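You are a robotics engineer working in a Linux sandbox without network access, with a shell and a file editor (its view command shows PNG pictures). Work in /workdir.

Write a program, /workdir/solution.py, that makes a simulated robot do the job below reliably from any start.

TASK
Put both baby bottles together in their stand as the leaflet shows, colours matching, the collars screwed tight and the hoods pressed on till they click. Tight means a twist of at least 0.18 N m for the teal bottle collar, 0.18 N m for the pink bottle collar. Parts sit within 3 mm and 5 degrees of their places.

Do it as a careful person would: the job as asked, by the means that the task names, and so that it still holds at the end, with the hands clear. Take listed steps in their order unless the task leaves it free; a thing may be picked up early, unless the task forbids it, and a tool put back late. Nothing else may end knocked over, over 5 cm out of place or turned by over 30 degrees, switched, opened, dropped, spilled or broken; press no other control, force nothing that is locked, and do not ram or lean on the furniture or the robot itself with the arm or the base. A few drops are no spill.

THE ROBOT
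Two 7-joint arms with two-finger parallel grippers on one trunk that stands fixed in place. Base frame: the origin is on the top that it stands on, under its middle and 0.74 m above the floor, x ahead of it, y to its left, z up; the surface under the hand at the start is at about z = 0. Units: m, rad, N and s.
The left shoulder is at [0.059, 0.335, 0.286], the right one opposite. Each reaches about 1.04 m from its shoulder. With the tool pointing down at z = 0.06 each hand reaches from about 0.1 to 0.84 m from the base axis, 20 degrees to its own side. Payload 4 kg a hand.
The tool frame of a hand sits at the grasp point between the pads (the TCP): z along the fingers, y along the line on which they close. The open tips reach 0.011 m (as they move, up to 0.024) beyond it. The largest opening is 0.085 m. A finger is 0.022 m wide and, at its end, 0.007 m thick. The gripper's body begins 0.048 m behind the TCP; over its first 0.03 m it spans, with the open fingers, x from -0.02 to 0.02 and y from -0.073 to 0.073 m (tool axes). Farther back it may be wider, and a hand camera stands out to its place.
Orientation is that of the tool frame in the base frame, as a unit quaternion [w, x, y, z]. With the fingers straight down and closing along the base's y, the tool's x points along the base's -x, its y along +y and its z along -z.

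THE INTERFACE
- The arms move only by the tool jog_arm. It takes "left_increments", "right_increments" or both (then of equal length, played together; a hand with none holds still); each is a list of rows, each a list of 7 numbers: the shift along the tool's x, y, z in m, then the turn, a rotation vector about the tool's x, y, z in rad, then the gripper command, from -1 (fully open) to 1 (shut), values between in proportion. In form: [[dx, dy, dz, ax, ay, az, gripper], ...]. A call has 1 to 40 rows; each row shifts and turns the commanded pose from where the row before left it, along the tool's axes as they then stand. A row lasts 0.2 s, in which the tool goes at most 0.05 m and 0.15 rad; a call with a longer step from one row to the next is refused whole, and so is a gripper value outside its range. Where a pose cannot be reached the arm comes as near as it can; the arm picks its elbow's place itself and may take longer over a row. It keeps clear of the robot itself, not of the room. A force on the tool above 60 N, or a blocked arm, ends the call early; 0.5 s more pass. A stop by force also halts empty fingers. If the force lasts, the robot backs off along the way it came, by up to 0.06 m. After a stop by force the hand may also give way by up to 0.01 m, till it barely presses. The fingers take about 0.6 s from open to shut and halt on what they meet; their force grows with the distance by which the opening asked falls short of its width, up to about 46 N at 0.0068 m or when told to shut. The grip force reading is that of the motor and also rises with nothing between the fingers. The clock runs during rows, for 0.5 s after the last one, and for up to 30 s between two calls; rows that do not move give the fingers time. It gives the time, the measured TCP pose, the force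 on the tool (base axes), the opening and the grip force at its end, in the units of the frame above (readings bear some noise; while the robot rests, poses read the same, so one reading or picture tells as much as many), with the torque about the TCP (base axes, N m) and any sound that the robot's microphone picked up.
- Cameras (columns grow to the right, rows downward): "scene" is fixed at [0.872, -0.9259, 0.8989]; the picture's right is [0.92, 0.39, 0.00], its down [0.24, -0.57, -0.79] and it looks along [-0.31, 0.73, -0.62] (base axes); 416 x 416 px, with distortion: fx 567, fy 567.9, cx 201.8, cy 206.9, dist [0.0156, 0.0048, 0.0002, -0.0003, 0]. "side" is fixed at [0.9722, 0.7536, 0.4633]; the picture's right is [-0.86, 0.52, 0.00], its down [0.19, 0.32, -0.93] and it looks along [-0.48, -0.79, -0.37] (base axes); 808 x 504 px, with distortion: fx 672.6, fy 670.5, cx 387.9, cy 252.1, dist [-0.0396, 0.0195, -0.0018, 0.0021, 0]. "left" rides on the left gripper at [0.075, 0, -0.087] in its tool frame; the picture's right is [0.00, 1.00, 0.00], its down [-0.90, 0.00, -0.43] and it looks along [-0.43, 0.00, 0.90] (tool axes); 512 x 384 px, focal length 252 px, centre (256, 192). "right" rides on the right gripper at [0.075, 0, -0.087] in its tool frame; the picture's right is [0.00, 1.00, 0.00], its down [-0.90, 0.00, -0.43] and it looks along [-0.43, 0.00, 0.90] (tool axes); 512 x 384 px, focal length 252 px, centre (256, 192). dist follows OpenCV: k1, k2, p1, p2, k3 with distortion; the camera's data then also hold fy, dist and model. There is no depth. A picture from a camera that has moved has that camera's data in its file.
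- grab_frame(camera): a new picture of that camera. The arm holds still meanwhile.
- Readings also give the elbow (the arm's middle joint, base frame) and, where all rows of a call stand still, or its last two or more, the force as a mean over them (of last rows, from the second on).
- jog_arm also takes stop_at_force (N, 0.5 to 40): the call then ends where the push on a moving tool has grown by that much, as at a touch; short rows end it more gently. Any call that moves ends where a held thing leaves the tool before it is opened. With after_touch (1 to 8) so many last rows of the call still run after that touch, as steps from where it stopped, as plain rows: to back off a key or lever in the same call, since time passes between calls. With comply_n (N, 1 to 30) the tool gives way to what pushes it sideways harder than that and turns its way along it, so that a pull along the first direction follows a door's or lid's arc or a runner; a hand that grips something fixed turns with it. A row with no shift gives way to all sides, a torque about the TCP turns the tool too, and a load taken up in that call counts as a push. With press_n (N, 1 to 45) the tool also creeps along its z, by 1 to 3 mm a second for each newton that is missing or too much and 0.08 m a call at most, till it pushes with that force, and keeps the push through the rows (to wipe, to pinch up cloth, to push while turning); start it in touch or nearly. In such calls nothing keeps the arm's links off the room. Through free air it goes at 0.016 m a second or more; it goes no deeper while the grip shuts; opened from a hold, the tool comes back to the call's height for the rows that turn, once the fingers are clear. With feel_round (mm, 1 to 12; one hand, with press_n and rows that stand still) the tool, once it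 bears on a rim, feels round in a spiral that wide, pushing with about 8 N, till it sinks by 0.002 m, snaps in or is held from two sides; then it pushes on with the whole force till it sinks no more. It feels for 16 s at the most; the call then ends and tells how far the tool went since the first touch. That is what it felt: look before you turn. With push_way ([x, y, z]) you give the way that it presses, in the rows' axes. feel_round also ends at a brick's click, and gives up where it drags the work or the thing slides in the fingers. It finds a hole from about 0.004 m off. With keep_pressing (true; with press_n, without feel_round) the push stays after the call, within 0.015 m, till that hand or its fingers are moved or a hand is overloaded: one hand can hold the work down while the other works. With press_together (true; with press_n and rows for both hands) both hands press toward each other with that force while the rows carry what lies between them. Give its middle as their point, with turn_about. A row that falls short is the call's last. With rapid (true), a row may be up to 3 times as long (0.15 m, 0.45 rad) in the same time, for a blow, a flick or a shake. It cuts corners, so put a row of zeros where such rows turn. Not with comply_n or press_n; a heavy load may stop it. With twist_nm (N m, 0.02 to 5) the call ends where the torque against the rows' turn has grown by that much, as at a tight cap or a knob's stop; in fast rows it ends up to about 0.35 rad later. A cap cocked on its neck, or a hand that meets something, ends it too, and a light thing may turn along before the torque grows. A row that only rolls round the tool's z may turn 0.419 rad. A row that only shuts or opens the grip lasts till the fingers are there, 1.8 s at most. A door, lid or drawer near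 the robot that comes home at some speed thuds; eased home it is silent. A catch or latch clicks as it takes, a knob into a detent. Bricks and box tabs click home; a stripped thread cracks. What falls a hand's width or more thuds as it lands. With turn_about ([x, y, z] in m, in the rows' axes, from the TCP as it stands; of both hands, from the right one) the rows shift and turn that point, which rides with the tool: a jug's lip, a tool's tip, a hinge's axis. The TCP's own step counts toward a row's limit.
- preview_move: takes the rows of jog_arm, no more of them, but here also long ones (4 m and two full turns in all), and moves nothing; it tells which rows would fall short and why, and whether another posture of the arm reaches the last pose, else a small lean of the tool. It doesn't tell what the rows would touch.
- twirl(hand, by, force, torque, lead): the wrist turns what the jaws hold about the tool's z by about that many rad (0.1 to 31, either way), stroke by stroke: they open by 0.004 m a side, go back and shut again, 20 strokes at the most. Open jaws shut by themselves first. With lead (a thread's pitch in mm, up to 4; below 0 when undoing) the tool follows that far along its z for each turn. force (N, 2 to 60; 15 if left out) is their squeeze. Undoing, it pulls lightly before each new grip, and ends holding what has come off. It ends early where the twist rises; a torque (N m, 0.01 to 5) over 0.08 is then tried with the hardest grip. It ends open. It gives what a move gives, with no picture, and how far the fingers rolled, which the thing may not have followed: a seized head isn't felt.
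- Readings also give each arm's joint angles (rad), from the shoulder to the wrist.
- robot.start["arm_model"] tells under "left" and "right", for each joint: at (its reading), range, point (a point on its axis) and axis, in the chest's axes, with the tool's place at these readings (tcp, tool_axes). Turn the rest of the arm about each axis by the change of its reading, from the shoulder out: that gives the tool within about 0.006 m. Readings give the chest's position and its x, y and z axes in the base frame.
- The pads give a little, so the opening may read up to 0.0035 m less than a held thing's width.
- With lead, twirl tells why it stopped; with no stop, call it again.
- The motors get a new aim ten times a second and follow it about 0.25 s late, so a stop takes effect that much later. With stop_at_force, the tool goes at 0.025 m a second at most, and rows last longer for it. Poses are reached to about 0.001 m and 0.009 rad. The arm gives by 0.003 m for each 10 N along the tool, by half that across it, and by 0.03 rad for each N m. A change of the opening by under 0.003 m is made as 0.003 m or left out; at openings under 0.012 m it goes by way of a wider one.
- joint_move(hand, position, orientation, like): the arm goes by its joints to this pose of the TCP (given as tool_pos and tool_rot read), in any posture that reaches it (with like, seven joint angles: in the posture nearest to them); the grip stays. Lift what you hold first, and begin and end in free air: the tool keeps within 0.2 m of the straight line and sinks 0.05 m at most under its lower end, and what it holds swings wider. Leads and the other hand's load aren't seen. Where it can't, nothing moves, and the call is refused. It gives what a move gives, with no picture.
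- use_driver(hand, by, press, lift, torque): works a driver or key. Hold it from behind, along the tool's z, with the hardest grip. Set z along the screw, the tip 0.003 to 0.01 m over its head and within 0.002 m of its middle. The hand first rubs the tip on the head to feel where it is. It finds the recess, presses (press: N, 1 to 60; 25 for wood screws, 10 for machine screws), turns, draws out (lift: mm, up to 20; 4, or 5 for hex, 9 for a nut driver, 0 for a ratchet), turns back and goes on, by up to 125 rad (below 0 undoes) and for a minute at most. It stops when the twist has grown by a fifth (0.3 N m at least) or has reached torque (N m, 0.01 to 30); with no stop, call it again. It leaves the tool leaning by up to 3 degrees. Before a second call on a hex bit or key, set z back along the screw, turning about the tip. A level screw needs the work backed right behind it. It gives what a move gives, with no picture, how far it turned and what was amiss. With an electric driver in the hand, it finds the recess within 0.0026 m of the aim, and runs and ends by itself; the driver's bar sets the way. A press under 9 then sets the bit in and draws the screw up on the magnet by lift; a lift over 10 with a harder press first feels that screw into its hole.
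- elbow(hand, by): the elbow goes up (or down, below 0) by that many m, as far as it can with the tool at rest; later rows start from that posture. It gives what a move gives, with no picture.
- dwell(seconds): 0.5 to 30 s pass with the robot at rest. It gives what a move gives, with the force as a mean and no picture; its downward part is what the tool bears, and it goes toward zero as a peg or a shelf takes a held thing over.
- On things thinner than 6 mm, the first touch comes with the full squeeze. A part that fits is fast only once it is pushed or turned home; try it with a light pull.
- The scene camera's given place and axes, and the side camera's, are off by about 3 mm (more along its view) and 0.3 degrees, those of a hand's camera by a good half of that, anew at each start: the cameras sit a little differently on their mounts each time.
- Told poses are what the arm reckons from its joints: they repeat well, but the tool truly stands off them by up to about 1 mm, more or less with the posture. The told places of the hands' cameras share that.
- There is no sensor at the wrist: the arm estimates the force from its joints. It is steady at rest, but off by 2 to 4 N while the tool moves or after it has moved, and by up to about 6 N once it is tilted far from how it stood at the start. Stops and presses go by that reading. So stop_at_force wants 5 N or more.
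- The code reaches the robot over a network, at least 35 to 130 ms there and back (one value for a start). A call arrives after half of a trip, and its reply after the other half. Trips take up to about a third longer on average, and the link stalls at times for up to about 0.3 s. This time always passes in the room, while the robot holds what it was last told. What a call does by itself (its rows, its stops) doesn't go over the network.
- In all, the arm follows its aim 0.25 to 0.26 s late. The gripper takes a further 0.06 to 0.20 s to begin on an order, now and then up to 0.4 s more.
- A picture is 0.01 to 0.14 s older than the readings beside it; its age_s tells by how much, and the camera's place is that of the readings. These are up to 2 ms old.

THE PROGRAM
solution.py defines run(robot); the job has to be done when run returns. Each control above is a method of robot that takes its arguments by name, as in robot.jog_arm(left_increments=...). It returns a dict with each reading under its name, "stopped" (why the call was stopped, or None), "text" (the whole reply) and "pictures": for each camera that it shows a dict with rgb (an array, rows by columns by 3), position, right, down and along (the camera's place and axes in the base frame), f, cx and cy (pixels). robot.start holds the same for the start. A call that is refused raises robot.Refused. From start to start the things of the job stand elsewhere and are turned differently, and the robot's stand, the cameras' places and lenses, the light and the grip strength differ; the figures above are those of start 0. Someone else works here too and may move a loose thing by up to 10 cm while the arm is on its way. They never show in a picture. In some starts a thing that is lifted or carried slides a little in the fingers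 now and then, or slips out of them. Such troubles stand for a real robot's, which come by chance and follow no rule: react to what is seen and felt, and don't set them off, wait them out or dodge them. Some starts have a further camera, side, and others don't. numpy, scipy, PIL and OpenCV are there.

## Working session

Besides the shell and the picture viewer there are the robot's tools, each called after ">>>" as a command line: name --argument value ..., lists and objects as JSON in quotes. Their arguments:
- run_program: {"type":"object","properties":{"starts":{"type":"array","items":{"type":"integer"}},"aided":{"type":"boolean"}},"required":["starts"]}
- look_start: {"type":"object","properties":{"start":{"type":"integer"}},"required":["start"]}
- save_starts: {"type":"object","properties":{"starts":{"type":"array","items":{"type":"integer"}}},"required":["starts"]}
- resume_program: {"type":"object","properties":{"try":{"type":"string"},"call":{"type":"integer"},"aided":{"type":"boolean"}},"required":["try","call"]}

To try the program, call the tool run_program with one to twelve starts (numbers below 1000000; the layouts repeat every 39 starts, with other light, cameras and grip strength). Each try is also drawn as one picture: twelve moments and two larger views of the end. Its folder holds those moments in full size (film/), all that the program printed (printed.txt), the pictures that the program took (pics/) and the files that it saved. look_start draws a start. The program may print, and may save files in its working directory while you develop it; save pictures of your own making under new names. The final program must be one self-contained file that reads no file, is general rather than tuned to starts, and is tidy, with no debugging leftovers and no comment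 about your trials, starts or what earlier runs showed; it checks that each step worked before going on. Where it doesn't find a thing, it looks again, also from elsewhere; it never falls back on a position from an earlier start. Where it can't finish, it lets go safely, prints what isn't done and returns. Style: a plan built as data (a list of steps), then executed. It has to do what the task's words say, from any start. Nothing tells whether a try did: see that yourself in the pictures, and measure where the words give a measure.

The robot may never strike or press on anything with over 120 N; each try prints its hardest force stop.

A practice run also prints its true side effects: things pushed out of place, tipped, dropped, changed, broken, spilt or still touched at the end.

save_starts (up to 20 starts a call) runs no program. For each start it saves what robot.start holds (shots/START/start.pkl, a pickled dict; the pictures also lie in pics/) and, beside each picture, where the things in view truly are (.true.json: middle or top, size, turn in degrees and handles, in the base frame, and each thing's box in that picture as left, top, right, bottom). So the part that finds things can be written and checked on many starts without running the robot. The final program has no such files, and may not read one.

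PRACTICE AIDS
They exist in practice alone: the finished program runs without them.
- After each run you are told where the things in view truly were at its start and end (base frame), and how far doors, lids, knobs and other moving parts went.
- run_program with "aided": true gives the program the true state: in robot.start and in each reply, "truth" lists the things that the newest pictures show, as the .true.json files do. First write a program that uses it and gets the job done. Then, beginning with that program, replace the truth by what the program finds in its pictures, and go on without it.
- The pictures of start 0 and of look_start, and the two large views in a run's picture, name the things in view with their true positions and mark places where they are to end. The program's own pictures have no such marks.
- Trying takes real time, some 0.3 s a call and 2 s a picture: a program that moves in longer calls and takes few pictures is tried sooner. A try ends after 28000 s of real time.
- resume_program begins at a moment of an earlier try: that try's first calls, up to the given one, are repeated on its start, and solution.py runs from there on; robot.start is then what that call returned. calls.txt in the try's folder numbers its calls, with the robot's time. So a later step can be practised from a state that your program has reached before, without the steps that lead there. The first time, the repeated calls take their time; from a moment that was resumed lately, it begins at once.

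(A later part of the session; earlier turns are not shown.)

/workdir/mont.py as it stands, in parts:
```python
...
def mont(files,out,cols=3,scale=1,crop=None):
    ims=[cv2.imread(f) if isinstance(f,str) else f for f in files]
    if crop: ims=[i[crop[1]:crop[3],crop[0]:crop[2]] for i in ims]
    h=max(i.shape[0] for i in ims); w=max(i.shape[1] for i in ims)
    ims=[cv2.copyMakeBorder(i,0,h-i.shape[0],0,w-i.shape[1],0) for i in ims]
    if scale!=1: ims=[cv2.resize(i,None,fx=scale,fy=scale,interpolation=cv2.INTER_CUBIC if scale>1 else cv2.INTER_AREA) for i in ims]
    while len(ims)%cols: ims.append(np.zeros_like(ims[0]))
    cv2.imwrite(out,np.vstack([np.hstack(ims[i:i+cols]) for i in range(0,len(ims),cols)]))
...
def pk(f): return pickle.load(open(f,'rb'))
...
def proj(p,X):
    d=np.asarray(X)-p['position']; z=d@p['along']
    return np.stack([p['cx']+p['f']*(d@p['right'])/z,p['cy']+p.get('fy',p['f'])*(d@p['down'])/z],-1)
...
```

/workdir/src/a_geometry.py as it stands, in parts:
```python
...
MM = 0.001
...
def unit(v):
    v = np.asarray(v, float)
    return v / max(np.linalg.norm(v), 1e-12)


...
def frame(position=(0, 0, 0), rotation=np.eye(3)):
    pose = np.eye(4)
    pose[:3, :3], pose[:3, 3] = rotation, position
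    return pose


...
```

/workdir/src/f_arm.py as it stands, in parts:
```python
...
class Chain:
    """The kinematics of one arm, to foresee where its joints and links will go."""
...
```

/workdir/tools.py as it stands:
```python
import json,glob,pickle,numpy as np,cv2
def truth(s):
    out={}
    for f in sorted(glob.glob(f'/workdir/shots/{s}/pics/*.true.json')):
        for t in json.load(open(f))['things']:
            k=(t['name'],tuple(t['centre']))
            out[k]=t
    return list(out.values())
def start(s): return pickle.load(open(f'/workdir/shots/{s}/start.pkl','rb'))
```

>>> run_program --starts '[28,29,30,31,32,33,34,35,36,37,38]' --aided true

```text
start 28: the program ran to its end; ended at 13 s after 16 calls; force stops 0; side effects: none; picture: runs/014_start28/film.png
truly, at the start (base frame, m): bottle stand middle [0.414, 0.009, 0.015], turned 109.0 degrees; teal baby bottle middle [0.295, -0.161, 0.049], turned 117.0 degrees; bottle vent middle [0.385, -0.27, 0.063], turned 90.0 degrees; bottle nipple middle [0.457, -0.316, 0.03], turned 158.0 degrees; pink baby bottle middle [0.536, 0.25, 0.058], turned 7.0 degrees; bottle vent middle [0.399, 0.319, 0.063], turned 91.0 degrees; bottle nipple middle [0.604, 0.187, 0.03], turned -164.0 degrees; teal bottle collar middle [0.48, -0.175, 0.02], turned 90.0 degrees; teal bottle hood middle [0.567, -0.186, 0.034], turned -143.0 degrees; pink bottle collar middle [0.518, 0.173, 0.02], turned -81.0 degrees; pink bottle hood middle [0.601, 0.34, 0.034], turned -40.0 degrees; left bottle parts board middle [0.47, -0.22, 0.041], turned 90.0 degrees; right bottle parts board middle [0.485, 0.27, 0.041], turned 91.0 degrees; baby bottle leaflet middle [0.185, -0.019, 0.133], turned 88.0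 degrees; small laundry bin middle [0.295, 0.535, 0.038], turned 90.0 degrees; orange t-shirt middle [0.283, 0.542, 0.033], its own corners (two of the hem, then the upper outer ends) [[0.338, 0.573, 0.006], [0.327, 0.507, 0.006], [0.302, 0.458, 0.008], [0.255, 0.566, 0.005]], the middle of its top edge [0.283, 0.48, 0.031], 21% lying open
truly, at the end (base frame, m): bottle stand middle [0.414, 0.009, 0.015], turned 109.0 degrees; teal baby bottle middle [0.295, -0.161, 0.049], turned 117.0 degrees; bottle vent middle [0.385, -0.27, 0.063], turned 90.0 degrees; bottle nipple middle [0.457, -0.316, 0.03], turned 158.0 degrees; pink baby bottle middle [0.536, 0.25, 0.058], turned 7.0 degrees; bottle vent middle [0.399, 0.319, 0.063], turned 91.0 degrees; bottle nipple middle [0.604, 0.187, 0.03], turned -164.0 degrees; teal bottle collar middle [0.48, -0.175, 0.02], turned 90.0 degrees; teal bottle hood middle [0.567, -0.186, 0.034], turned -143.0 degrees; pink bottle collar middle [0.518, 0.173, 0.02], turned -81.0 degrees; pink bottle hood middle [0.601, 0.34, 0.034], turned -40.0 degrees; left bottle parts board middle [0.47, -0.22, 0.041], turned 90.0 degrees; right bottle parts board middle [0.485, 0.27, 0.041], turned 91.0 degrees; baby bottle leaflet middle [0.185, -0.019, 0.133], turned 88.0 degrees; small laundry bin middle [0.295, 0.535, 0.038], turned 90.0 degrees; orange t-shirt middle [0.283, 0.542, 0.033], its own corners (two of the hem, then the upper outer ends) [[0.338, 0.573, 0.006], [0.327, 0.507, 0.006], [0.302, 0.458, 0.008], [0.255, 0.566, 0.005]], the middle of its top edge [0.283, 0.48, 0.031], 21% lying open

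start 29: the program ran to its end; ended at 14 s after 16 calls; force stops 0; side effects: none; picture: runs/014_start29/film.png
truly, at the start (base frame, m): bottle stand middle [0.484, -0.115, 0.015], turned 156.0 degrees; teal baby bottle middle [0.319, -0.215, 0.026], turned -91.0 degrees; bottle vent middle [0.435, -0.37, 0.063], turned 90.0 degrees; bottle nipple middle [0.665, -0.235, 0.026], turned 155.0 degrees; pink baby bottle middle [0.651, 0.116, 0.058], turned 22.0 degrees; bottle vent middle [0.442, 0.236, 0.063], turned 93.0 degrees; bottle nipple middle [0.643, 0.266, 0.03], turned 27.0 degrees; teal bottle collar middle [0.533, -0.299, 0.02], turned -161.0 degrees; teal bottle hood middle [0.662, -0.349, 0.032], turned -73.0 degrees; pink bottle collar middle [0.528, 0.126, 0.02], turned -114.0 degrees; pink bottle hood middle [0.437, 0.093, 0.034], turned -74.0 degrees; baby bottle leaflet middle [0.235, 0.007, 0.133], turned 98.0 degrees; left bottle parts board middle [0.52, -0.32, 0.041], turned 90.0 degrees; right bottle parts board middle [0.53, 0.191, 0.041], turned 93.0 degrees
truly, at the end (base frame, m): bottle stand middle [0.484, -0.115, 0.015], turned 156.0 degrees; teal baby bottle middle [0.319, -0.215, 0.026], turned -91.0 degrees; bottle vent middle [0.435, -0.37, 0.063], turned 90.0 degrees; bottle nipple middle [0.665, -0.235, 0.026], turned 155.0 degrees; pink baby bottle middle [0.651, 0.116, 0.058], turned 22.0 degrees; bottle vent middle [0.442, 0.236, 0.063], turned 93.0 degrees; bottle nipple middle [0.643, 0.266, 0.03], turned 27.0 degrees; teal bottle collar middle [0.533, -0.299, 0.02], turned -161.0 degrees; teal bottle hood middle [0.662, -0.349, 0.032], turned -73.0 degrees; pink bottle collar middle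 [0.528, 0.126, 0.02], turned -114.0 degrees; pink bottle hood middle [0.437, 0.093, 0.034], turned -74.0 degrees; baby bottle leaflet middle [0.235, 0.007, 0.133], turned 98.0 degrees; right bottle parts board middle [0.53, 0.191, 0.041], turned 93.0 degrees; left bottle parts board middle [0.52, -0.32, 0.041], turned 90.0 degrees; orange t-shirt middle [0.333, 0.442, 0.033], its own corners (two of the hem, then the upper outer ends) [[0.388, 0.473, 0.006], [0.377, 0.407, 0.006], [0.352, 0.358, 0.008], [0.305, 0.466, 0.005]], the middle of its top edge [0.333, 0.38, 0.031], 21% lying open; small laundry bin middle [0.345, 0.435, 0.038], turned 90.0 degrees

start 30: the program ran to its end; ended at 13 s after 16 calls; force stops 0; side effects: none; picture: runs/014_start30/film.png
truly, at the start (base frame, m): bottle stand middle [0.562, 0.047, 0.015], turned 2.0 degrees; teal baby bottle middle [0.622, -0.11, 0.058], turned -42.0 degrees; bottle vent middle [0.461, -0.217, 0.063], turned 99.0 degrees; bottle nipple middle [0.411, -0.093, 0.03], turned 62.0 degrees; pink baby bottle middle [0.408, 0.285, 0.058], turned 74.0 degrees; bottle vent middle [0.442, 0.39, 0.063], turned 88.0 degrees; bottle nipple middle [0.652, 0.23, 0.027], turned 102.0 degrees; teal bottle collar middle [0.494, -0.139, 0.02], turned -96.0 degrees; teal bottle hood middle [0.626, -0.257, 0.031], turned -111.0 degrees; pink bottle collar middle [0.517, 0.428, 0.02], turned -111.0 degrees; pink bottle hood middle [0.616, 0.315, 0.034], turned -133.0 degrees; right bottle parts board middle [0.525, 0.337, 0.041], turned 88.0 degrees; left bottle parts board middle [0.537, -0.154, 0.041], turned 99.0 degrees; baby bottle leaflet middle [0.229, 0.009, 0.133], turned 89.0 degrees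; small laundry bin middle [0.345, 0.585, 0.038], turned 90.0 degrees; orange t-shirt middle [0.333, 0.592, 0.033], its own corners (two of the hem, then the upper outer ends) [[0.388, 0.623, 0.006], [0.377, 0.557, 0.006], [0.352, 0.508, 0.008], [0.305, 0.616, 0.005]], the middle of its top edge [0.333, 0.53, 0.031], 21% lying open
truly, at the end (base frame, m): bottle stand middle [0.562, 0.047, 0.015], turned 2.0 degrees; teal baby bottle middle [0.622, -0.11, 0.058], turned -42.0 degrees; bottle vent middle [0.461, -0.217, 0.063], turned 99.0 degrees; bottle nipple middle [0.411, -0.093, 0.03], turned 62.0 degrees; pink baby bottle middle [0.408, 0.285, 0.058], turned 74.0 degrees; bottle vent middle [0.442, 0.39, 0.063], turned 88.0 degrees; bottle nipple middle [0.652, 0.23, 0.027], turned 102.0 degrees; teal bottle collar middle [0.494, -0.139, 0.02], turned -96.0 degrees; teal bottle hood middle [0.626, -0.257, 0.031], turned -111.0 degrees; pink bottle collar middle [0.517, 0.428, 0.02], turned -111.0 degrees; pink bottle hood middle [0.616, 0.315, 0.034], turned -133.0 degrees; baby bottle leaflet middle [0.229, 0.009, 0.133], turned 89.0 degrees; left bottle parts board middle [0.537, -0.154, 0.041], turned 99.0 degrees; right bottle parts board middle [0.525, 0.337, 0.041], turned 88.0 degrees

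start 31: the program ran to its end; ended at 14 s after 16 calls; force stops 0; side effects: none; picture: runs/014_start31/film.png
truly, at the start (base frame, m): bottle stand middle [0.49, 0.059, 0.015], turned -103.0 degrees; teal baby bottle middle [0.26, -0.049, 0.058], turned 161.0 degrees; bottle vent middle [0.223, -0.11, 0.063], turned 45.0 degrees; bottle nipple middle [0.477, -0.133, 0.027], turned 57.0 degrees; pink baby bottle middle [0.599, 0.175, 0.058], turned -136.0 degrees; bottle vent middle [0.641, 0.304, 0.063], turned 51.0 degrees; bottle nipple middle [0.65, 0.118, 0.03], turned -13.0 degrees; teal bottle collar middle [0.266, -0.202, 0.02], turned 151.0 degrees; teal bottle hood middle [0.404, -0.247, 0.032], turned 26.0 degrees; pink bottle collar middle [0.706, 0.066, 0.018], turned 134.0 degrees; pink bottle hood middle [0.806, 0.173, 0.034], turned -180.0 degrees; baby bottle leaflet middle [0.313, 0.301, 0.133], turned 47.0 degrees; left bottle parts board middle [0.318, -0.134, 0.041], turned 45.0 degrees; right bottle parts board middle [0.675, 0.212, 0.041], turned 51.0 degrees
truly, at the end (base frame, m): bottle stand middle [0.49, 0.059, 0.015], turned -103.0 degrees; teal baby bottle middle [0.26, -0.049, 0.058], turned 161.0 degrees; bottle vent middle [0.223, -0.11, 0.063], turned 45.0 degrees; bottle nipple middle [0.477, -0.133, 0.027], turned 57.0 degrees; pink baby bottle middle [0.599, 0.175, 0.058], turned -136.0 degrees; bottle vent middle [0.641, 0.304, 0.063], turned 51.0 degrees; bottle nipple middle [0.65, 0.118, 0.03], turned -13.0 degrees; teal bottle collar middle [0.266, -0.202, 0.02], turned 151.0 degrees; teal bottle hood middle [0.404, -0.247, 0.032], turned 26.0 degrees; pink bottle collar middle [0.706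, 0.066, 0.018], turned 134.0 degrees; pink bottle hood middle [0.806, 0.173, 0.034], turned -180.0 degrees; baby bottle leaflet middle [0.313, 0.301, 0.133], turned 47.0 degrees; left bottle parts board middle [0.318, -0.134, 0.041], turned 45.0 degrees; right bottle parts board middle [0.675, 0.212, 0.041], turned 51.0 degrees

start 32: the program ran to its end; ended at 13 s after 16 calls; force stops 0; side effects: none; picture: runs/014_start32/film.png
truly, at the start (base frame, m): bottle stand middle [0.443, -0.006, 0.015], turned -159.0 degrees; teal baby bottle middle [0.216, 0.001, 0.058], turned -63.0 degrees; bottle vent middle [0.152, -0.11, 0.063], turned 45.0 degrees; bottle nipple middle [0.371, -0.161, 0.03], turned -38.0 degrees; pink baby bottle middle [0.443, 0.14, 0.026], turned -44.0 degrees; bottle vent middle [0.576, 0.315, 0.063], turned 45.0 degrees; bottle nipple middle [0.617, 0.226, 0.03], turned -142.0 degrees; teal bottle collar middle [0.271, -0.278, 0.019], turned 26.0 degrees; teal bottle hood middle [0.169, -0.212, 0.032], turned 148.0 degrees; pink bottle collar middle [0.631, 0.061, 0.016], turned 61.0 degrees; pink bottle hood middle [0.755, 0.23, 0.031], turned -44.0 degrees; baby bottle leaflet middle [0.258, 0.29, 0.133], turned 48.0 degrees; right bottle parts board middle [0.601, 0.219, 0.041], turned 45.0 degrees; small laundry bin middle [0.658, 0.523, 0.038], turned 45.0 degrees; orange t-shirt middle [0.654, 0.537, 0.033], its own corners (two of the hem, then the upper outer ends) [[0.715, 0.52, 0.006], [0.661, 0.481, 0.006], [0.608, 0.464, 0.008], [0.651, 0.573, 0.005]], the middle of its top edge [0.61, 0.493, 0.031], 21% lying open; left bottle parts board middle [0.247, -0.134, 0.041], turned 45.0 degrees
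truly, at the end (base frame, m): bottle stand middle [0.443, -0.006, 0.015], turned -159.0 degrees; teal baby bottle middle [0.216, 0.001, 0.058], turned -63.0 degrees; bottle vent middle [0.152, -0.11, 0.063], turned 45.0 degrees; bottle nipple middle [0.371, -0.161, 0.03], turned -38.0 degrees; pink baby bottle middle [0.443, 0.14, 0.026], turned -44.0 degrees; bottle vent middle [0.576, 0.315, 0.063], turned 45.0 degrees; bottle nipple middle [0.617, 0.226, 0.03], turned -142.0 degrees; teal bottle collar middle [0.271, -0.278, 0.019], turned 26.0 degrees; teal bottle hood middle [0.169, -0.212, 0.032], turned 148.0 degrees; pink bottle collar middle [0.631, 0.061, 0.016], turned 61.0 degrees; pink bottle hood middle [0.755, 0.23, 0.031], turned -44.0 degrees; baby bottle leaflet middle [0.258, 0.29, 0.133], turned 48.0 degrees; left bottle parts board middle [0.247, -0.134, 0.041], turned 45.0 degrees; right bottle parts board middle [0.601, 0.219, 0.041], turned 45.0 degrees

start 33: the program ran to its end; ended at 13 s after 16 calls; force stops 0; side effects: none; picture: runs/014_start33/film.png
truly, at the start (base frame, m): bottle stand middle [0.467, -0.01, 0.015], turned -6.0 degrees; teal baby bottle middle [0.527, -0.315, 0.058], turned -131.0 degrees; bottle vent middle [0.451, -0.316, 0.063], turned 82.0 degrees; bottle nipple middle [0.644, -0.277, 0.03], turned -121.0 degrees; pink baby bottle middle [0.396, 0.153, 0.058], turned 110.0 degrees; bottle vent middle [0.447, 0.271, 0.063], turned 84.0 degrees; bottle nipple middle [0.617, 0.16, 0.03], turned 126.0 degrees; teal bottle collar middle [0.617, -0.198, 0.02], turned -91.0 degrees; teal bottle hood middle [0.622, -0.38, 0.034], turned 37.0 degrees; pink bottle collar middle [0.532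, 0.167, 0.02], turned 84.0 degrees; pink bottle hood middle [0.57, 0.27, 0.034], turned 142.0 degrees; right bottle parts board middle [0.527, 0.212, 0.041], turned 84.0 degrees; baby bottle leaflet middle [0.218, 0.021, 0.133], turned 96.0 degrees; left bottle parts board middle [0.542, -0.277, 0.041], turned 82.0 degrees; small laundry bin middle [0.345, 0.485, 0.038], turned 90.0 degrees; orange t-shirt middle [0.333, 0.492, 0.033], its own corners (two of the hem, then the upper outer ends) [[0.388, 0.523, 0.006], [0.377, 0.457, 0.006], [0.352, 0.408, 0.008], [0.305, 0.516, 0.005]], the middle of its top edge [0.333, 0.43, 0.031], 21% lying open
truly, at the end (base frame, m): bottle stand middle [0.467, -0.01, 0.015], turned -6.0 degrees; teal baby bottle middle [0.527, -0.315, 0.058], turned -131.0 degrees; bottle vent middle [0.451, -0.316, 0.063], turned 82.0 degrees; bottle nipple middle [0.644, -0.277, 0.03], turned -121.0 degrees; pink baby bottle middle [0.396, 0.153, 0.058], turned 110.0 degrees; bottle vent middle [0.447, 0.271, 0.063], turned 84.0 degrees; bottle nipple middle [0.617, 0.16, 0.03], turned 126.0 degrees; teal bottle collar middle [0.617, -0.198, 0.02], turned -91.0 degrees; teal bottle hood middle [0.622, -0.38, 0.034], turned 37.0 degrees; pink bottle collar middle [0.532, 0.167, 0.02], turned 84.0 degrees; pink bottle hood middle [0.57, 0.27, 0.034], turned 142.0 degrees; baby bottle leaflet middle [0.218, 0.021, 0.133], turned 96.0 degrees; right bottle parts board middle [0.527, 0.212, 0.041], turned 84.0 degrees; left bottle parts board middle [0.542, -0.277, 0.041], turned 82.0 degrees; orange t-shirt middle [0.333, 0.492, 0.033], its own corners (two of the hem, then the upper outer ends) [[0.388, 0.523, 0.006], [0.377, 0.457, 0.006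], [0.352, 0.408, 0.008], [0.305, 0.516, 0.005]], the middle of its top edge [0.333, 0.43, 0.031], 21% lying open; small laundry bin middle [0.345, 0.485, 0.038], turned 90.0 degrees

start 34: the program ran to its end; ended at 13 s after 16 calls; force stops 0; side effects: none; picture: runs/014_start34/film.png
truly, at the start (base frame, m): bottle stand middle [0.506, -0.018, 0.015], turned -157.0 degrees; teal baby bottle middle [0.532, -0.18, 0.058], turned -55.0 degrees; bottle vent middle [0.434, -0.336, 0.063], turned 101.0 degrees; bottle nipple middle [0.612, -0.209, 0.03], turned 120.0 degrees; pink baby bottle middle [0.338, 0.186, 0.026], turned -91.0 degrees; bottle vent middle [0.43, 0.276, 0.063], turned 92.0 degrees; bottle nipple middle [0.634, 0.314, 0.03], turned 24.0 degrees; teal bottle collar middle [0.518, -0.27, 0.02], turned 12.0 degrees; teal bottle hood middle [0.639, -0.279, 0.034], turned -160.0 degrees; pink bottle collar middle [0.527, 0.136, 0.02], turned -112.0 degrees; pink bottle hood middle [0.661, 0.243, 0.031], turned 86.0 degrees; right bottle parts board middle [0.517, 0.229, 0.041], turned 92.0 degrees; left bottle parts board middle [0.508, -0.271, 0.041], turned 101.0 degrees; baby bottle leaflet middle [0.204, 0.008, 0.133], turned 96.0 degrees; small laundry bin middle [0.345, 0.485, 0.038], turned 90.0 degrees; orange t-shirt middle [0.333, 0.492, 0.033], its own corners (two of the hem, then the upper outer ends) [[0.388, 0.523, 0.006], [0.377, 0.457, 0.006], [0.352, 0.408, 0.008], [0.305, 0.516, 0.005]], the middle of its top edge [0.333, 0.43, 0.031], 21% lying open
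truly, at the end (base frame, m): bottle stand middle [0.506, -0.018, 0.015], turned -157.0 degrees; teal baby bottle middle [0.532, -0.18, 0.058], turned -55.0 degrees; bottle vent middle [0.434, -0.336, 0.063], turned 101.0 degrees; bottle nipple middle [0.612, -0.209, 0.03], turned 120.0 degrees; pink baby bottle middle [0.338, 0.186, 0.026], turned -91.0 degrees; bottle vent middle [0.43, 0.276, 0.063], turned 92.0 degrees; bottle nipple middle [0.634, 0.314, 0.03], turned 24.0 degrees; teal bottle collar middle [0.518, -0.27, 0.02], turned 12.0 degrees; teal bottle hood middle [0.639, -0.279, 0.034], turned -160.0 degrees; pink bottle collar middle [0.527, 0.136, 0.02], turned -112.0 degrees; pink bottle hood middle [0.661, 0.243, 0.031], turned 86.0 degrees; left bottle parts board middle [0.508, -0.271, 0.041], turned 101.0 degrees; right bottle parts board middle [0.517, 0.229, 0.041], turned 92.0 degrees; baby bottle leaflet middle [0.204, 0.008, 0.133], turned 96.0 degrees; orange t-shirt middle [0.333, 0.492, 0.033], its own corners (two of the hem, then the upper outer ends) [[0.388, 0.523, 0.006], [0.377, 0.457, 0.006], [0.352, 0.408, 0.008], [0.305, 0.516, 0.005]], the middle of its top edge [0.333, 0.43, 0.031], 21% lying open; small laundry bin middle [0.345, 0.485, 0.038], turned 90.0 degrees

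start 35: the program ran to its end; ended at 14 s after 16 calls; force stops 0; side effects: none; picture: runs/014_start35/film.png
truly, at the start (base frame, m): bottle stand middle [0.506, -0.059, 0.015], turned 9.0 degrees; teal baby bottle middle [0.421, -0.189, 0.058], turned 49.0 degrees; bottle vent middle [0.435, -0.32, 0.063], turned 90.0 degrees; bottle nipple middle [0.527, -0.258, 0.03], turned 102.0 degrees; pink baby bottle middle [0.445, 0.121, 0.058], turned 54.0 degrees; bottle vent middle [0.434, 0.259, 0.063], turned 92.0 degrees; bottle nipple middle [0.63, 0.127, 0.03], turned -165.0 degrees; teal bottle collar middle [0.611, -0.291, 0.02], turned -81.0 degrees; teal bottle hood middle [0.659, -0.171, 0.03], turned 102.0 degrees; pink bottle collar middle [0.54, 0.153, 0.02], turned 126.0 degrees; pink bottle hood middle [0.604, 0.275, 0.034], turned 168.0 degrees; left bottle parts board middle [0.52, -0.27, 0.041], turned 90.0 degrees; right bottle parts board middle [0.52, 0.211, 0.041], turned 92.0 degrees; baby bottle leaflet middle [0.217, -0.04, 0.133], turned 86.0 degrees; orange t-shirt middle [0.333, 0.492, 0.033], its own corners (two of the hem, then the upper outer ends) [[0.388, 0.523, 0.006], [0.377, 0.457, 0.006], [0.352, 0.408, 0.008], [0.305, 0.516, 0.005]], the middle of its top edge [0.333, 0.43, 0.031], 21% lying open; small laundry bin middle [0.345, 0.485, 0.038], turned 90.0 degrees
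truly, at the end (base frame, m): bottle stand middle [0.506, -0.059, 0.015], turned 9.0 degrees; teal baby bottle middle [0.421, -0.189, 0.058], turned 49.0 degrees; bottle vent middle [0.435, -0.32, 0.063], turned 90.0 degrees; bottle nipple middle [0.527, -0.258, 0.03], turned 102.0 degrees; pink baby bottle middle [0.445, 0.121, 0.058], turned 54.0 degrees; bottle vent middle [0.434, 0.259, 0.063], turned 92.0 degrees; bottle nipple middle [0.63, 0.127, 0.03], turned -165.0 degrees; teal bottle collar middle [0.611, -0.291, 0.02], turned -81.0 degrees; teal bottle hood middle [0.659, -0.171, 0.03], turned 102.0 degrees; pink bottle collar middle [0.54, 0.153, 0.02], turned 126.0 degrees; pink bottle hood middle [0.604, 0.275, 0.034], turned 168.0 degrees; right bottle parts board middle [0.52, 0.211, 0.041], turned 92.0 degrees; left bottle parts board middle [0.52, -0.27, 0.041], turned 90.0 degrees; baby bottle leaflet middle [0.217, -0.04, 0.133], turned 86.0 degrees; orange t-shirt middle [0.333, 0.492, 0.033], its own corners (two of the hem, then the upper outer ends) [[0.388, 0.523, 0.006], [0.377, 0.457, 0.006], [0.352, 0.408, 0.008], [0.305, 0.516, 0.005]], the middle of its top edge [0.333, 0.43, 0.031], 21% lying open; small laundry bin middle [0.345, 0.485, 0.038], turned 90.0 degrees

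start 36: the program ran to its end; ended at 14 s after 16 calls; force stops 0; side effects: none; picture: runs/014_start36/film.png
truly, at the start (base frame, m): bottle stand middle [0.538, -0.037, 0.015], turned 114.0 degrees; teal baby bottle middle [0.508, -0.224, 0.058], turned -83.0 degrees; bottle vent middle [0.435, -0.32, 0.063], turned 90.0 degrees; bottle nipple middle [0.402, -0.262, 0.03], turned -166.0 degrees; pink baby bottle middle [0.416, 0.127, 0.058], turned 139.0 degrees; bottle vent middle [0.43, 0.253, 0.063], turned 98.0 degrees; bottle nipple middle [0.524, 0.313, 0.03], turned 22.0 degrees; teal bottle collar middle [0.603, -0.224, 0.02], turned -88.0 degrees; teal bottle hood middle [0.652, -0.355, 0.031], turned 89.0 degrees; pink bottle collar middle [0.516, 0.23, 0.02], turned -167.0 degrees; pink bottle hood middle [0.639, 0.241, 0.034], turned -164.0 degrees; left bottle parts board middle [0.52, -0.27, 0.041], turned 90.0 degrees; right bottle parts board middle [0.521, 0.215, 0.041], turned 98.0 degrees; baby bottle leaflet middle [0.209, -0.026, 0.133], turned 87.0 degrees
truly, at the end (base frame, m): bottle stand middle [0.538, -0.037, 0.015], turned 114.0 degrees; teal baby bottle middle [0.508, -0.224, 0.058], turned -83.0 degrees; bottle vent middle [0.435, -0.32, 0.063], turned 90.0 degrees; bottle nipple middle [0.402, -0.262, 0.03], turned -166.0 degrees; pink baby bottle middle [0.416, 0.127, 0.058], turned 139.0 degrees; bottle vent middle [0.43, 0.253, 0.063], turned 98.0 degrees; bottle nipple middle [0.524, 0.313, 0.03], turned 22.0 degrees; teal bottle collar middle [0.603, -0.224, 0.02], turned -88.0 degrees; teal bottle hood middle [0.652, -0.355, 0.031], turned 89.0 degrees; pink bottle collar middle [0.516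, 0.23, 0.02], turned -167.0 degrees; pink bottle hood middle [0.639, 0.241, 0.034], turned -164.0 degrees; left bottle parts board middle [0.52, -0.27, 0.041], turned 90.0 degrees; right bottle parts board middle [0.521, 0.215, 0.041], turned 98.0 degrees; baby bottle leaflet middle [0.209, -0.026, 0.133], turned 87.0 degrees; orange t-shirt middle [0.333, 0.492, 0.033], its own corners (two of the hem, then the upper outer ends) [[0.388, 0.523, 0.006], [0.377, 0.457, 0.006], [0.352, 0.408, 0.008], [0.305, 0.516, 0.005]], the middle of its top edge [0.333, 0.43, 0.031], 21% lying open; small laundry bin middle [0.345, 0.485, 0.038], turned 90.0 degrees

start 37: the program ran to its end; ended at 13 s after 16 calls; force stops 0; side effects: none; picture: runs/014_start37/film.png
truly, at the start (base frame, m): bottle stand middle [0.531, -0.114, 0.015], turned -83.0 degrees; teal baby bottle middle [0.395, -0.315, 0.058], turned 156.0 degrees; bottle vent middle [0.435, -0.42, 0.063], turned 90.0 degrees; bottle nipple middle [0.655, -0.476, 0.026], turned 21.0 degrees; pink baby bottle middle [0.492, 0.079, 0.058], turned 178.0 degrees; bottle vent middle [0.452, 0.176, 0.063], turned 89.0 degrees; bottle nipple middle [0.55, 0.237, 0.027], turned -141.0 degrees; teal bottle collar middle [0.53, -0.325, 0.02], turned 90.0 degrees; teal bottle hood middle [0.615, -0.317, 0.034], turned 138.0 degrees; pink bottle collar middle [0.623, 0.151, 0.02], turned 89.0 degrees; pink bottle hood middle [0.664, 0.228, 0.03], turned -101.0 degrees; right bottle parts board middle [0.536, 0.124, 0.041], turned 89.0 degrees; baby bottle leaflet middle [0.224, -0.054, 0.133], turned 93.0 degrees; left bottle parts board middle [0.52, -0.37, 0.041], turned 90.0 degrees; small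 laundry bin middle [0.345, 0.385, 0.038], turned 90.0 degrees; orange t-shirt middle [0.333, 0.392, 0.033], its own corners (two of the hem, then the upper outer ends) [[0.388, 0.423, 0.006], [0.377, 0.357, 0.006], [0.352, 0.308, 0.008], [0.305, 0.416, 0.005]], the middle of its top edge [0.333, 0.33, 0.031], 21% lying open
truly, at the end (base frame, m): bottle stand middle [0.531, -0.114, 0.015], turned -83.0 degrees; teal baby bottle middle [0.395, -0.315, 0.058], turned 156.0 degrees; bottle vent middle [0.435, -0.42, 0.063], turned 90.0 degrees; bottle nipple middle [0.655, -0.476, 0.026], turned 21.0 degrees; pink baby bottle middle [0.492, 0.079, 0.058], turned 178.0 degrees; bottle vent middle [0.452, 0.176, 0.063], turned 89.0 degrees; bottle nipple middle [0.55, 0.237, 0.027], turned -141.0 degrees; teal bottle collar middle [0.53, -0.325, 0.02], turned 90.0 degrees; teal bottle hood middle [0.615, -0.317, 0.034], turned 138.0 degrees; pink bottle collar middle [0.623, 0.151, 0.02], turned 89.0 degrees; pink bottle hood middle [0.664, 0.228, 0.03], turned -101.0 degrees; orange t-shirt middle [0.333, 0.392, 0.033], its own corners (two of the hem, then the upper outer ends) [[0.388, 0.423, 0.006], [0.377, 0.357, 0.006], [0.352, 0.308, 0.008], [0.305, 0.416, 0.005]], the middle of its top edge [0.333, 0.33, 0.031], 21% lying open; small laundry bin middle [0.345, 0.385, 0.038], turned 90.0 degrees; baby bottle leaflet middle [0.224, -0.054, 0.133], turned 93.0 degrees; right bottle parts board middle [0.536, 0.124, 0.041], turned 89.0 degrees; left bottle parts board middle [0.52, -0.37, 0.041], turned 90.0 degrees

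start 38: the program ran to its end; ended at 13 s after 16 calls; force stops 0; side effects: none; picture: runs/014_start38/film.png
truly, at the start (base frame, m): bottle stand middle [0.499, -0.101, 0.015], turned -51.0 degrees; teal baby bottle middle [0.411, -0.274, 0.058], turned 118.0 degrees; bottle vent middle [0.426, -0.414, 0.063], turned 92.0 degrees; bottle nipple middle [0.542, -0.393, 0.03], turned 100.0 degrees; pink baby bottle middle [0.442, 0.055, 0.058], turned -70.0 degrees; bottle vent middle [0.435, 0.18, 0.063], turned 90.0 degrees; bottle nipple middle [0.506, 0.152, 0.03], turned -9.0 degrees; teal bottle collar middle [0.588, -0.262, 0.02], turned -153.0 degrees; teal bottle hood middle [0.654, -0.465, 0.03], turned -166.0 degrees; pink bottle collar middle [0.547, 0.074, 0.02], turned -77.0 degrees; pink bottle hood middle [0.582, 0.223, 0.034], turned 38.0 degrees; right bottle parts board middle [0.52, 0.13, 0.041], turned 90.0 degrees; left bottle parts board middle [0.509, -0.362, 0.041], turned 92.0 degrees; baby bottle leaflet middle [0.218, -0.018, 0.133], turned 91.0 degrees; small laundry bin middle [0.345, 0.385, 0.038], turned 90.0 degrees; orange t-shirt middle [0.333, 0.392, 0.033], its own corners (two of the hem, then the upper outer ends) [[0.388, 0.423, 0.006], [0.377, 0.357, 0.006], [0.352, 0.308, 0.008], [0.305, 0.416, 0.005]], the middle of its top edge [0.333, 0.33, 0.031], 21% lying open
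truly, at the end (base frame, m): bottle stand middle [0.499, -0.101, 0.015], turned -51.0 degrees; teal baby bottle middle [0.411, -0.274, 0.058], turned 118.0 degrees; bottle vent middle [0.426, -0.414, 0.063], turned 92.0 degrees; bottle nipple middle [0.542, -0.393, 0.03], turned 100.0 degrees; pink baby bottle middle [0.442, 0.055, 0.058], turned -70.0 degrees; bottle vent middle [0.435, 0.18, 0.063], turned 90.0 degrees; bottle nipple middle [0.506, 0.152, 0.03], turned -9.0 degrees; teal bottle collar middle [0.588, -0.262, 0.02], turned -153.0 degrees; teal bottle hood middle [0.654, -0.465, 0.03], turned -166.0 degrees; pink bottle collar middle [0.547, 0.074, 0.02], turned -77.0 degrees; pink bottle hood middle [0.582, 0.223, 0.034], turned 38.0 degrees; orange t-shirt middle [0.333, 0.392, 0.033], its own corners (two of the hem, then the upper outer ends) [[0.388, 0.423, 0.006], [0.377, 0.357, 0.006], [0.352, 0.308, 0.008], [0.305, 0.416, 0.005]], the middle of its top edge [0.333, 0.33, 0.031], 21% lying open; small laundry bin middle [0.345, 0.385, 0.038], turned 90.0 degrees; right bottle parts board middle [0.52, 0.13, 0.041], turned 90.0 degrees; left bottle parts board middle [0.509, -0.362, 0.041], turned 92.0 degrees; baby bottle leaflet middle [0.218, -0.018, 0.133], turned 91.0 degrees
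```

```bash
cd /workdir && mkdir -p data && for d in runs/01[1-4]_start*; do s=${d##*start}; cp $d/survey.pkl data/survey_$s.pkl; done; ls data | wc -l
```

```text
39
```

```bash
cd /workdir && cat runs/012_start3/calls.txt | cut -c1-200; python3 - <<'E'
from mont import *
np.set_printoptions(precision=3,suppress=True,linewidth=170)
d=pk('data/survey_3.pkl')
for side,q0,P,q1,pose in d['log']:
    print(side,len(P),'goal',P[-1][:3,3],P[-1][:3,1],'got',pose[:3,3],pose[:3,1],q1)
from tools import *
for s in (3,8,0,1): 
    st=start(s); print(s,st['left_tool_pos'],st['right_tool_pos'],st['chest position'],st['left_joint angles'])
E
```

```text
1 1.2 s jog_arm
2 3.3 s jog_arm
3 3.4 s grab_frame
4 3.5 s grab_frame
5 5.1 s jog_arm
6 5.2 s grab_frame
7 5.3 s grab_frame
8 6.9 s jog_arm
9 7.0 s grab_frame
10 7.1 s grab_frame
11 7.9 s jog_arm
12 8.0 s grab_frame
13 8.1 s grab_frame
14 8.9 s jog_arm
15 9.0 s grab_frame
16 9.1 s grab_frame
left 1 goal [0.51  0.397 0.33 ] [0. 1. 0.] got [0.511 0.397 0.33 ] [0. 1. 0.] [ 0.295  0.387  0.679  1.372 -0.241  1.466 -2.768]
right 2 goal [ 0.456 -0.055  0.33 ] [-0.002  1.     0.002] got [ 0.456 -0.056  0.33 ] [-0.002  1.     0.002] [ 0.457  0.424 -0.237  1.255  0.098  1.47   2.457]
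left 5 goal [0.42 0.22 0.33] [0. 1. 0.] got [0.42 0.22 0.33] [0.    1.    0.002] [ 1.281  0.319  1.333  1.632 -0.312  1.438 -3.06 ]
right 5 goal [ 0.42 -0.26  0.33] [0. 1. 0.] got [ 0.42 -0.26  0.33] [-0.     1.     0.002] [ 0.058  0.143 -0.152  1.632  0.021  1.367  2.93 ]
left 4 goal [0.6  0.22 0.33] [0. 1. 0.] got [0.6   0.221 0.329] [0. 1. 0.] [ 0.665  0.757  1.162  0.984 -0.693  1.749 -2.916]
right 4 goal [ 0.6  -0.26  0.33] [0. 1. 0.] got [ 0.6  -0.26  0.33] [-0.002  1.     0.002] [ 0.084  0.581 -0.089  0.986  0.047  1.574  2.986]
left 12 goal [0.55 0.22 0.33] [-1.     0.021  0.   ] got [0.587 0.221 0.33 ] [-0.392  0.92  -0.003] [ 0.749  1.028  1.859  1.059 -1.19   2.051 -3.061]
right 12 goal [ 0.55 -0.26  0.33] [1.    0.021 0.   ] got [ 0.583 -0.26   0.33 ] [0.493 0.87  0.001] [ 0.14   0.531  0.017  1.068 -0.009  1.541  2.501]
left 12 goal [0.54 0.22 0.33] [-0.042 -0.999  0.   ] got [0.586 0.221 0.33 ] [-0.392  0.92  -0.005] [ 0.75   1.026  1.857  1.063 -1.189  2.051 -3.058]
right 12 goal [ 0.54 -0.26  0.33] [ 0.042 -0.999  0.   ] got [ 0.583 -0.261  0.33 ] [0.599 0.8   0.   ] [ 0.15   0.531  0.04   1.072 -0.019  1.541  2.384]
left 5 goal [0.36 0.22 0.33] [-0.042 -0.999  0.   ] got [0.595 0.228 0.328] [-0.392  0.92  -0.004] [ 0.716  1.028  1.836  1.026 -1.199  2.047 -3.07 ]
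right 5 goal [ 0.36 -0.26  0.33] [ 0.042 -0.999  0.   ] got [ 0.611 -0.283  0.33 ] [0.598 0.802 0.002] [ 0.101  0.602  0.042  0.946 -0.024  1.593  2.433]
3 [0.5105, 0.3971, 0.3441] [0.4557, -0.0552, 0.2715] [0.0001, -0.0001, 0.2859] [0.291, 0.382, 0.682, 1.333, -0.237, 1.508, -2.773]
8 [0.4568, 0.0573, 0.2485] [0.4841, -0.3618, 0.2903] [0.0001, 0.0001, 0.2859] [0.367, 0.485, -0.367, 1.449, 0.178, 1.237, 2.391]
0 [0.4089, 0.2098, 0.2905] [0.4508, -0.0869, 0.3235] [-0.0001, -0.0002, 0.2858] [-0.159, 0.215, -0.597, 1.714, 0.127, 1.25, 2.676]
1 [0.4391, 0.1363, 0.336] [0.4269, -0.1699, 0.2613] [0.0001, -0.0001, 0.2856] [0.103, 0.321, -0.518, 1.424, 0.159, 1.438, 2.522]
```

```bash
cd /workdir
cat > src/b_gripper.py <<'E'
# ---------------------------------------------------------------- the gripper

FULL_OPENING = 0.085
TOUCH = np.array([(x, y, z) for z in (0, 1) for y in (0, 1) for x in (0, 1)])


def reach(width):
    """How far the fingertips stand beyond the TCP at this opening."""
    return np.sqrt(0.0575 ** 2 - (width / 2 - 0.0057) ** 2) - 0.033


def slab(near, far):
    """The corners of a solid between two rectangles, each (x0, x1, y0, y1, z) in mm."""
    return np.array([[(x, y, end[4]) for y in end[2:4] for x in end[:2]]
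                     for end in (near, far)]).reshape(8, 3) * MM


def finger_slabs(width):
    """Pads, finger links and palm in the tool's frame."""
    pad, tip = width / 2 / MM, reach(width) / MM
    heel = (-14, 14, pad + 1, pad + 33, tip - 45)
    one = [slab((-11, 11, pad, pad + 8, tip), (-11, 11, pad, pad + 15, tip - 36)),
           slab((-13, 13, pad + 1, pad + 15, tip - 34), heel),
           slab((-19, 19, pad + 1, pad + 33, tip - 42), (-19, 19, 8, 74, -85))]
    palm = slab((-20, 20, -30, 30, -48), (-38, 38, -42, 42, -72))
    return one + [corners * [1, -1, 1] for corners in one] + [palm]
E
cat > tmp/v2.py <<'E'
import sys; sys.path.insert(0,'/workdir')
from mont import *
exec(open('src/a_geometry.py').read()+open('src/b_gripper.py').read())
import os
print(os.listdir('runs/010_start0'))
ims=[]
for w in (85,55,30,0):
    d=pk(f'runs/010_start0/own{w}.pkl')
    p=d['pic']; im=np.ascontiguousarray(p['rgb'][:,:,::-1]); im=(255*(im/255.)**.6).astype(np.uint8)
    cam=dict(position=np.array([.075,0,-.087]),right=np.array([0,1,0.]),down=np.array([-.903,0,-.43]),along=np.array([-.43,0,.903]),f=p['f'],cx=p['cx'],cy=p['cy'])
    for c in finger_slabs(w/1000):
        h=cv2.convexHull(proj(cam,c).astype(np.int32)); cv2.polylines(im,[h],True,(0,255,0),1)
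    ims.append(im[130:])
mont(ims,'tmp/a.png',cols=2,scale=1.5)
E
python3 tmp/v2.py
```

```text
['film', 'own85.pkl', 'own30.pkl', 's30.pkl', 'calls.txt', 'solution.py', 'own0.pkl', 'f55.pkl', 's55.pkl', 's0.pkl', 'printed.txt', 's85.pkl', 'pics', 'f30.pkl', 'f0.pkl', 'own55.pkl', 'f85.pkl', 'film.png']
```

View /workdir/tmp/a.png

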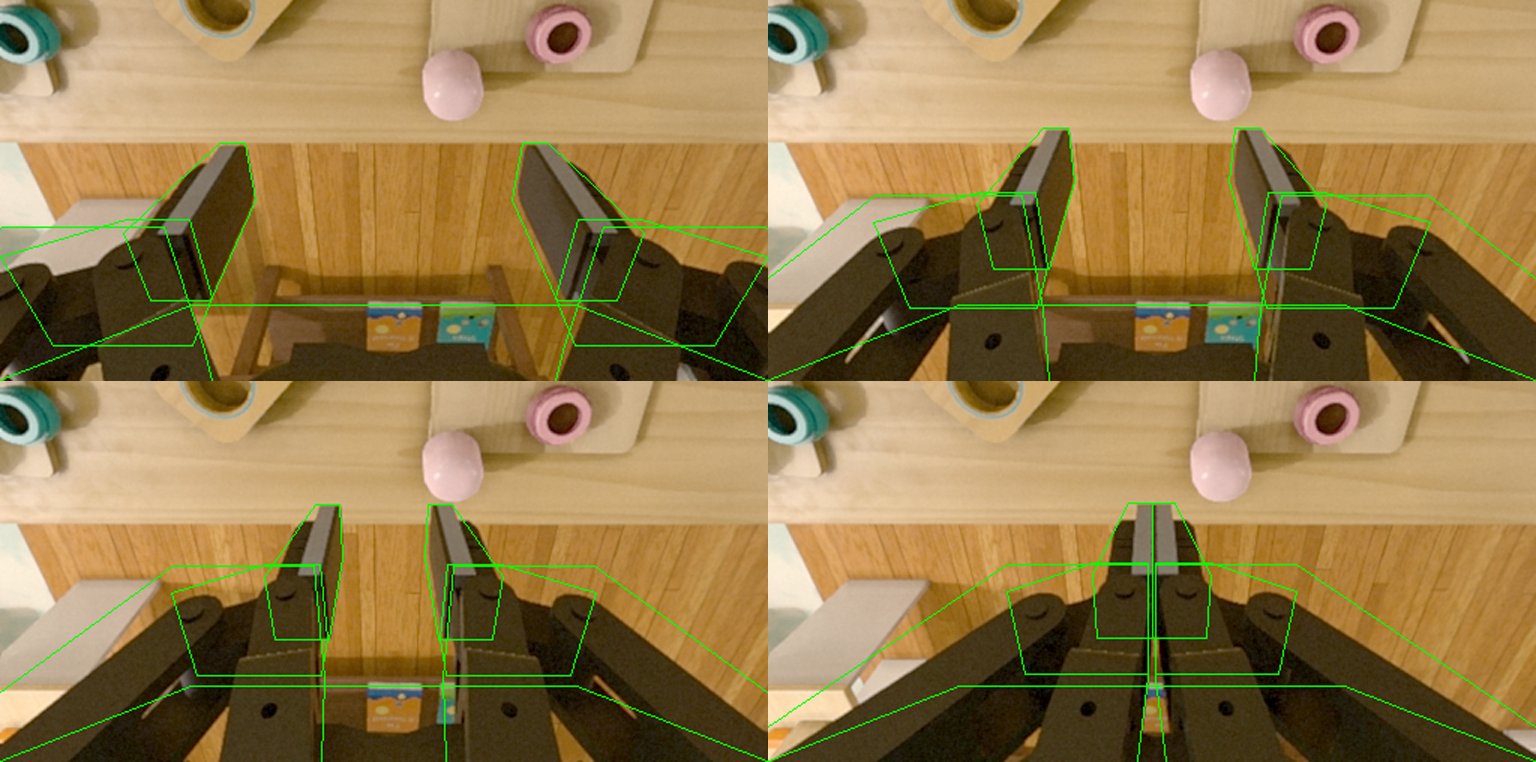

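```bash
cd /workdir && sed -i 's/one = \[slab((-11, 11, pad, pad + 8, tip), (-11, 11, pad, pad + 15, tip - 36)),/one = [slab((-11, 11, pad, pad + 9, tip), (-11, 11, pad, pad + 17, tip - 36)),/; s/(-38, 38, -42, 42, -72))/(-37, 37, -42, 42, -78))/; /^TOUCH/d' src/b_gripper.py
cat > tmp/v3.py <<'E'
import sys; sys.path.insert(0,'/workdir')
from mont import *
exec(open('src/a_geometry.py').read()+open('src/b_gripper.py').read())
np.set_printoptions(precision=3,suppress=True,linewidth=170)
def things(d):
    T={}
    for v in d['views']:
        for t in v['truth']: T[(t['name'],round(t['centre'][1],2))]=t
    return list(T.values())
def wood(views):
    px=np.vstack([v['pic']['rgb'][:260:4,::4].reshape(-1,3) for v in views]).astype(float)+1
    l=np.log(px); c=np.c_[l[:,0]-l[:,1],l[:,2]-l[:,1]]
    m=np.median(c,0)
    for _ in range(10):
        k=(np.abs(c-m)<[0.05,0.15]).all(1); m=c[k].mean(0)
    return np.median(px[k],0)
def pq(rgb):
    S=rgb.sum(-1)+1e-6; u=(rgb[...,0]-rgb[...,1])/S; v=(rgb[...,2]-rgb[...,1])/S
    return np.stack([u+.465*v-.028,v,S/322],-1)
R={}
for s in range(39):
    d=pk(f'data/survey_{s}.pkl'); T=things(d)
    for side in('left','right'):
        V=[v for v in d['views'] if v['side']==side]
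        w=wood(V); g=np.array([145,113,64])/w
        R.setdefault('woodraw',[]).append(w)
        S={}
        for v in V:
            im=pq(cv2.GaussianBlur(v['pic']['rgb'].astype(np.float32),(0,0),.7)*g); p=v['pic']
            def add(k,X):
                X=np.atleast_2d(X); uv=proj(p,X).round().astype(int)
                ok=(uv[:,0]>=0)&(uv[:,0]<512)&(uv[:,1]>=0)&(uv[:,1]<220)&((X-p['position'])@p['along']>0)
                S.setdefault(k,[]).extend(im[uv[ok,1],uv[ok,0]])
            a=np.linspace(0,6.28,16,endpoint=False); C=np.c_[np.cos(a),np.sin(a),0*a]
            for t in T:
                c=np.array(t['centre']); n=t['name']; to=unit((p['position']-c)*[1,1,0])
                if t.get('tilt',0)>3: continue
                if 'hood' in n: add(n,np.vstack([c+C*.02,c+C*.01]))
                if 'collar' in n: add(n,c+C*.021+[0,0,.008])
                if 'nipple' in n: add(n,np.vstack([c+C*.012-[0,0,.01],c+C*.006]))
                if 'vent' in n: add(n,c+C*.014+[0,0,.028])
                if 'baby bottle' in n and 'leaf' not in n and np.hypot(*(p['position']-c)[:2])>.12:
                    add('glass',c+C*.015-[0,0,.02]); add(n[:4]+' band',c+to*.026+[0,0,.023])
                if 'stand' in n:
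                    y=np.radians(t['yaw']); e=np.array([np.cos(y),np.sin(y),0])
                    add('pink ring',c+e*.055+C*.0305+[0,0,.015]); add('teal ring',c-e*.055+C*.0305+[0,0,.015]); add('stand',c+C*.015+[0,0,.015])
                if 'board' in n: add('board',c*[1,1,0]+C*.05+[0,0,.009])
                if 'leaflet' in n: add('leaflet',c+C*.03)
                if 'shirt' in n: add('shirt',c+C*.02)
        for k in S:
            if len(S[k])>(0 if 'band' in k else 8):
                x=np.array(S[k]); R.setdefault(k,[]).append(np.r_[np.median(x,0),1.48*np.median(np.abs(x-np.median(x,0)),0)[:2]])
for k,x in R.items():
    x=np.array(x); print(f'{k:20s}',len(x),'med',np.median(x,0),'lo',np.percentile(x,3,axis=0)[:3],'hi',np.percentile(x,97,axis=0)[:3])
E
python3 tmp/v3.py
```

```text
woodraw              78 med [161. 125.  74.] lo [132.   100.93  48.86] hi [196.07 155.45  97.  ]
pink ring            78 med [ 0.074 -0.093  1.072  0.015  0.026] lo [ 0.045 -0.139  0.835] hi [ 0.09  -0.032  1.307]
teal ring            78 med [-0.055 -0.127  0.884  0.029  0.02 ] lo [-0.114 -0.163  0.705] hi [-0.018 -0.076  1.137]
stand                78 med [ 0.007 -0.202  0.972  0.003  0.013] lo [-0.003 -0.256  0.761] hi [ 0.015 -0.114  1.26 ]
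glass                69 med [-0.041 -0.066  1.049  0.01   0.007] lo [-0.05  -0.086  0.865] hi [-0.02  -0.008  1.3  ]
bottle vent          75 med [-0.174  0.138  0.488  0.023  0.013] lo [-0.213  0.082  0.44 ] hi [-0.113  0.224  0.612]
pink band            38 med [ 0.08  -0.044  1.056  0.008  0.002] lo [-0.028 -0.072  0.816] hi [ 0.138 -0.003  1.329]
bottle nipple        67 med [-0.026 -0.144  1.107  0.004  0.015] lo [-0.032 -0.184  0.845] hi [-0.022 -0.106  1.264]
teal bottle collar   41 med [-0.328 -0.073  0.697  0.022  0.005] lo [-0.369 -0.095  0.626] hi [-0.136  0.002  1.159]
pink bottle collar   44 med [ 0.123 -0.021  1.147  0.007  0.004] lo [ 0.113 -0.041  0.927] hi [0.138 0.023 1.249]
board                78 med [-0.007 -0.132  1.048  0.004  0.009] lo [-0.014 -0.147  0.904] hi [-0.    -0.085  1.215]
shirt                34 med [ 0.085 -0.302  0.661  0.005  0.01 ] lo [ 0.072 -0.328  0.61 ] hi [ 0.099 -0.265  0.712]
teal bottle hood     27 med [-0.137 -0.063  1.105  0.007  0.005] lo [-0.146 -0.081  1.033] hi [-0.122 -0.019  1.198]
teal band            42 med [-0.165 -0.089  0.726  0.01   0.004] lo [-0.368 -0.119  0.487] hi [-0.054 -0.025  1.049]
pink bottle hood     30 med [ 0.053 -0.022  1.39   0.003  0.002] lo [ 0.046 -0.043  1.193] hi [0.063 0.02  1.532]
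leaflet              3 med [-0.02  -0.06   1.01   0.004  0.039] lo [-0.02  -0.066  0.941] hi [-0.016 -0.048  1.051]
```

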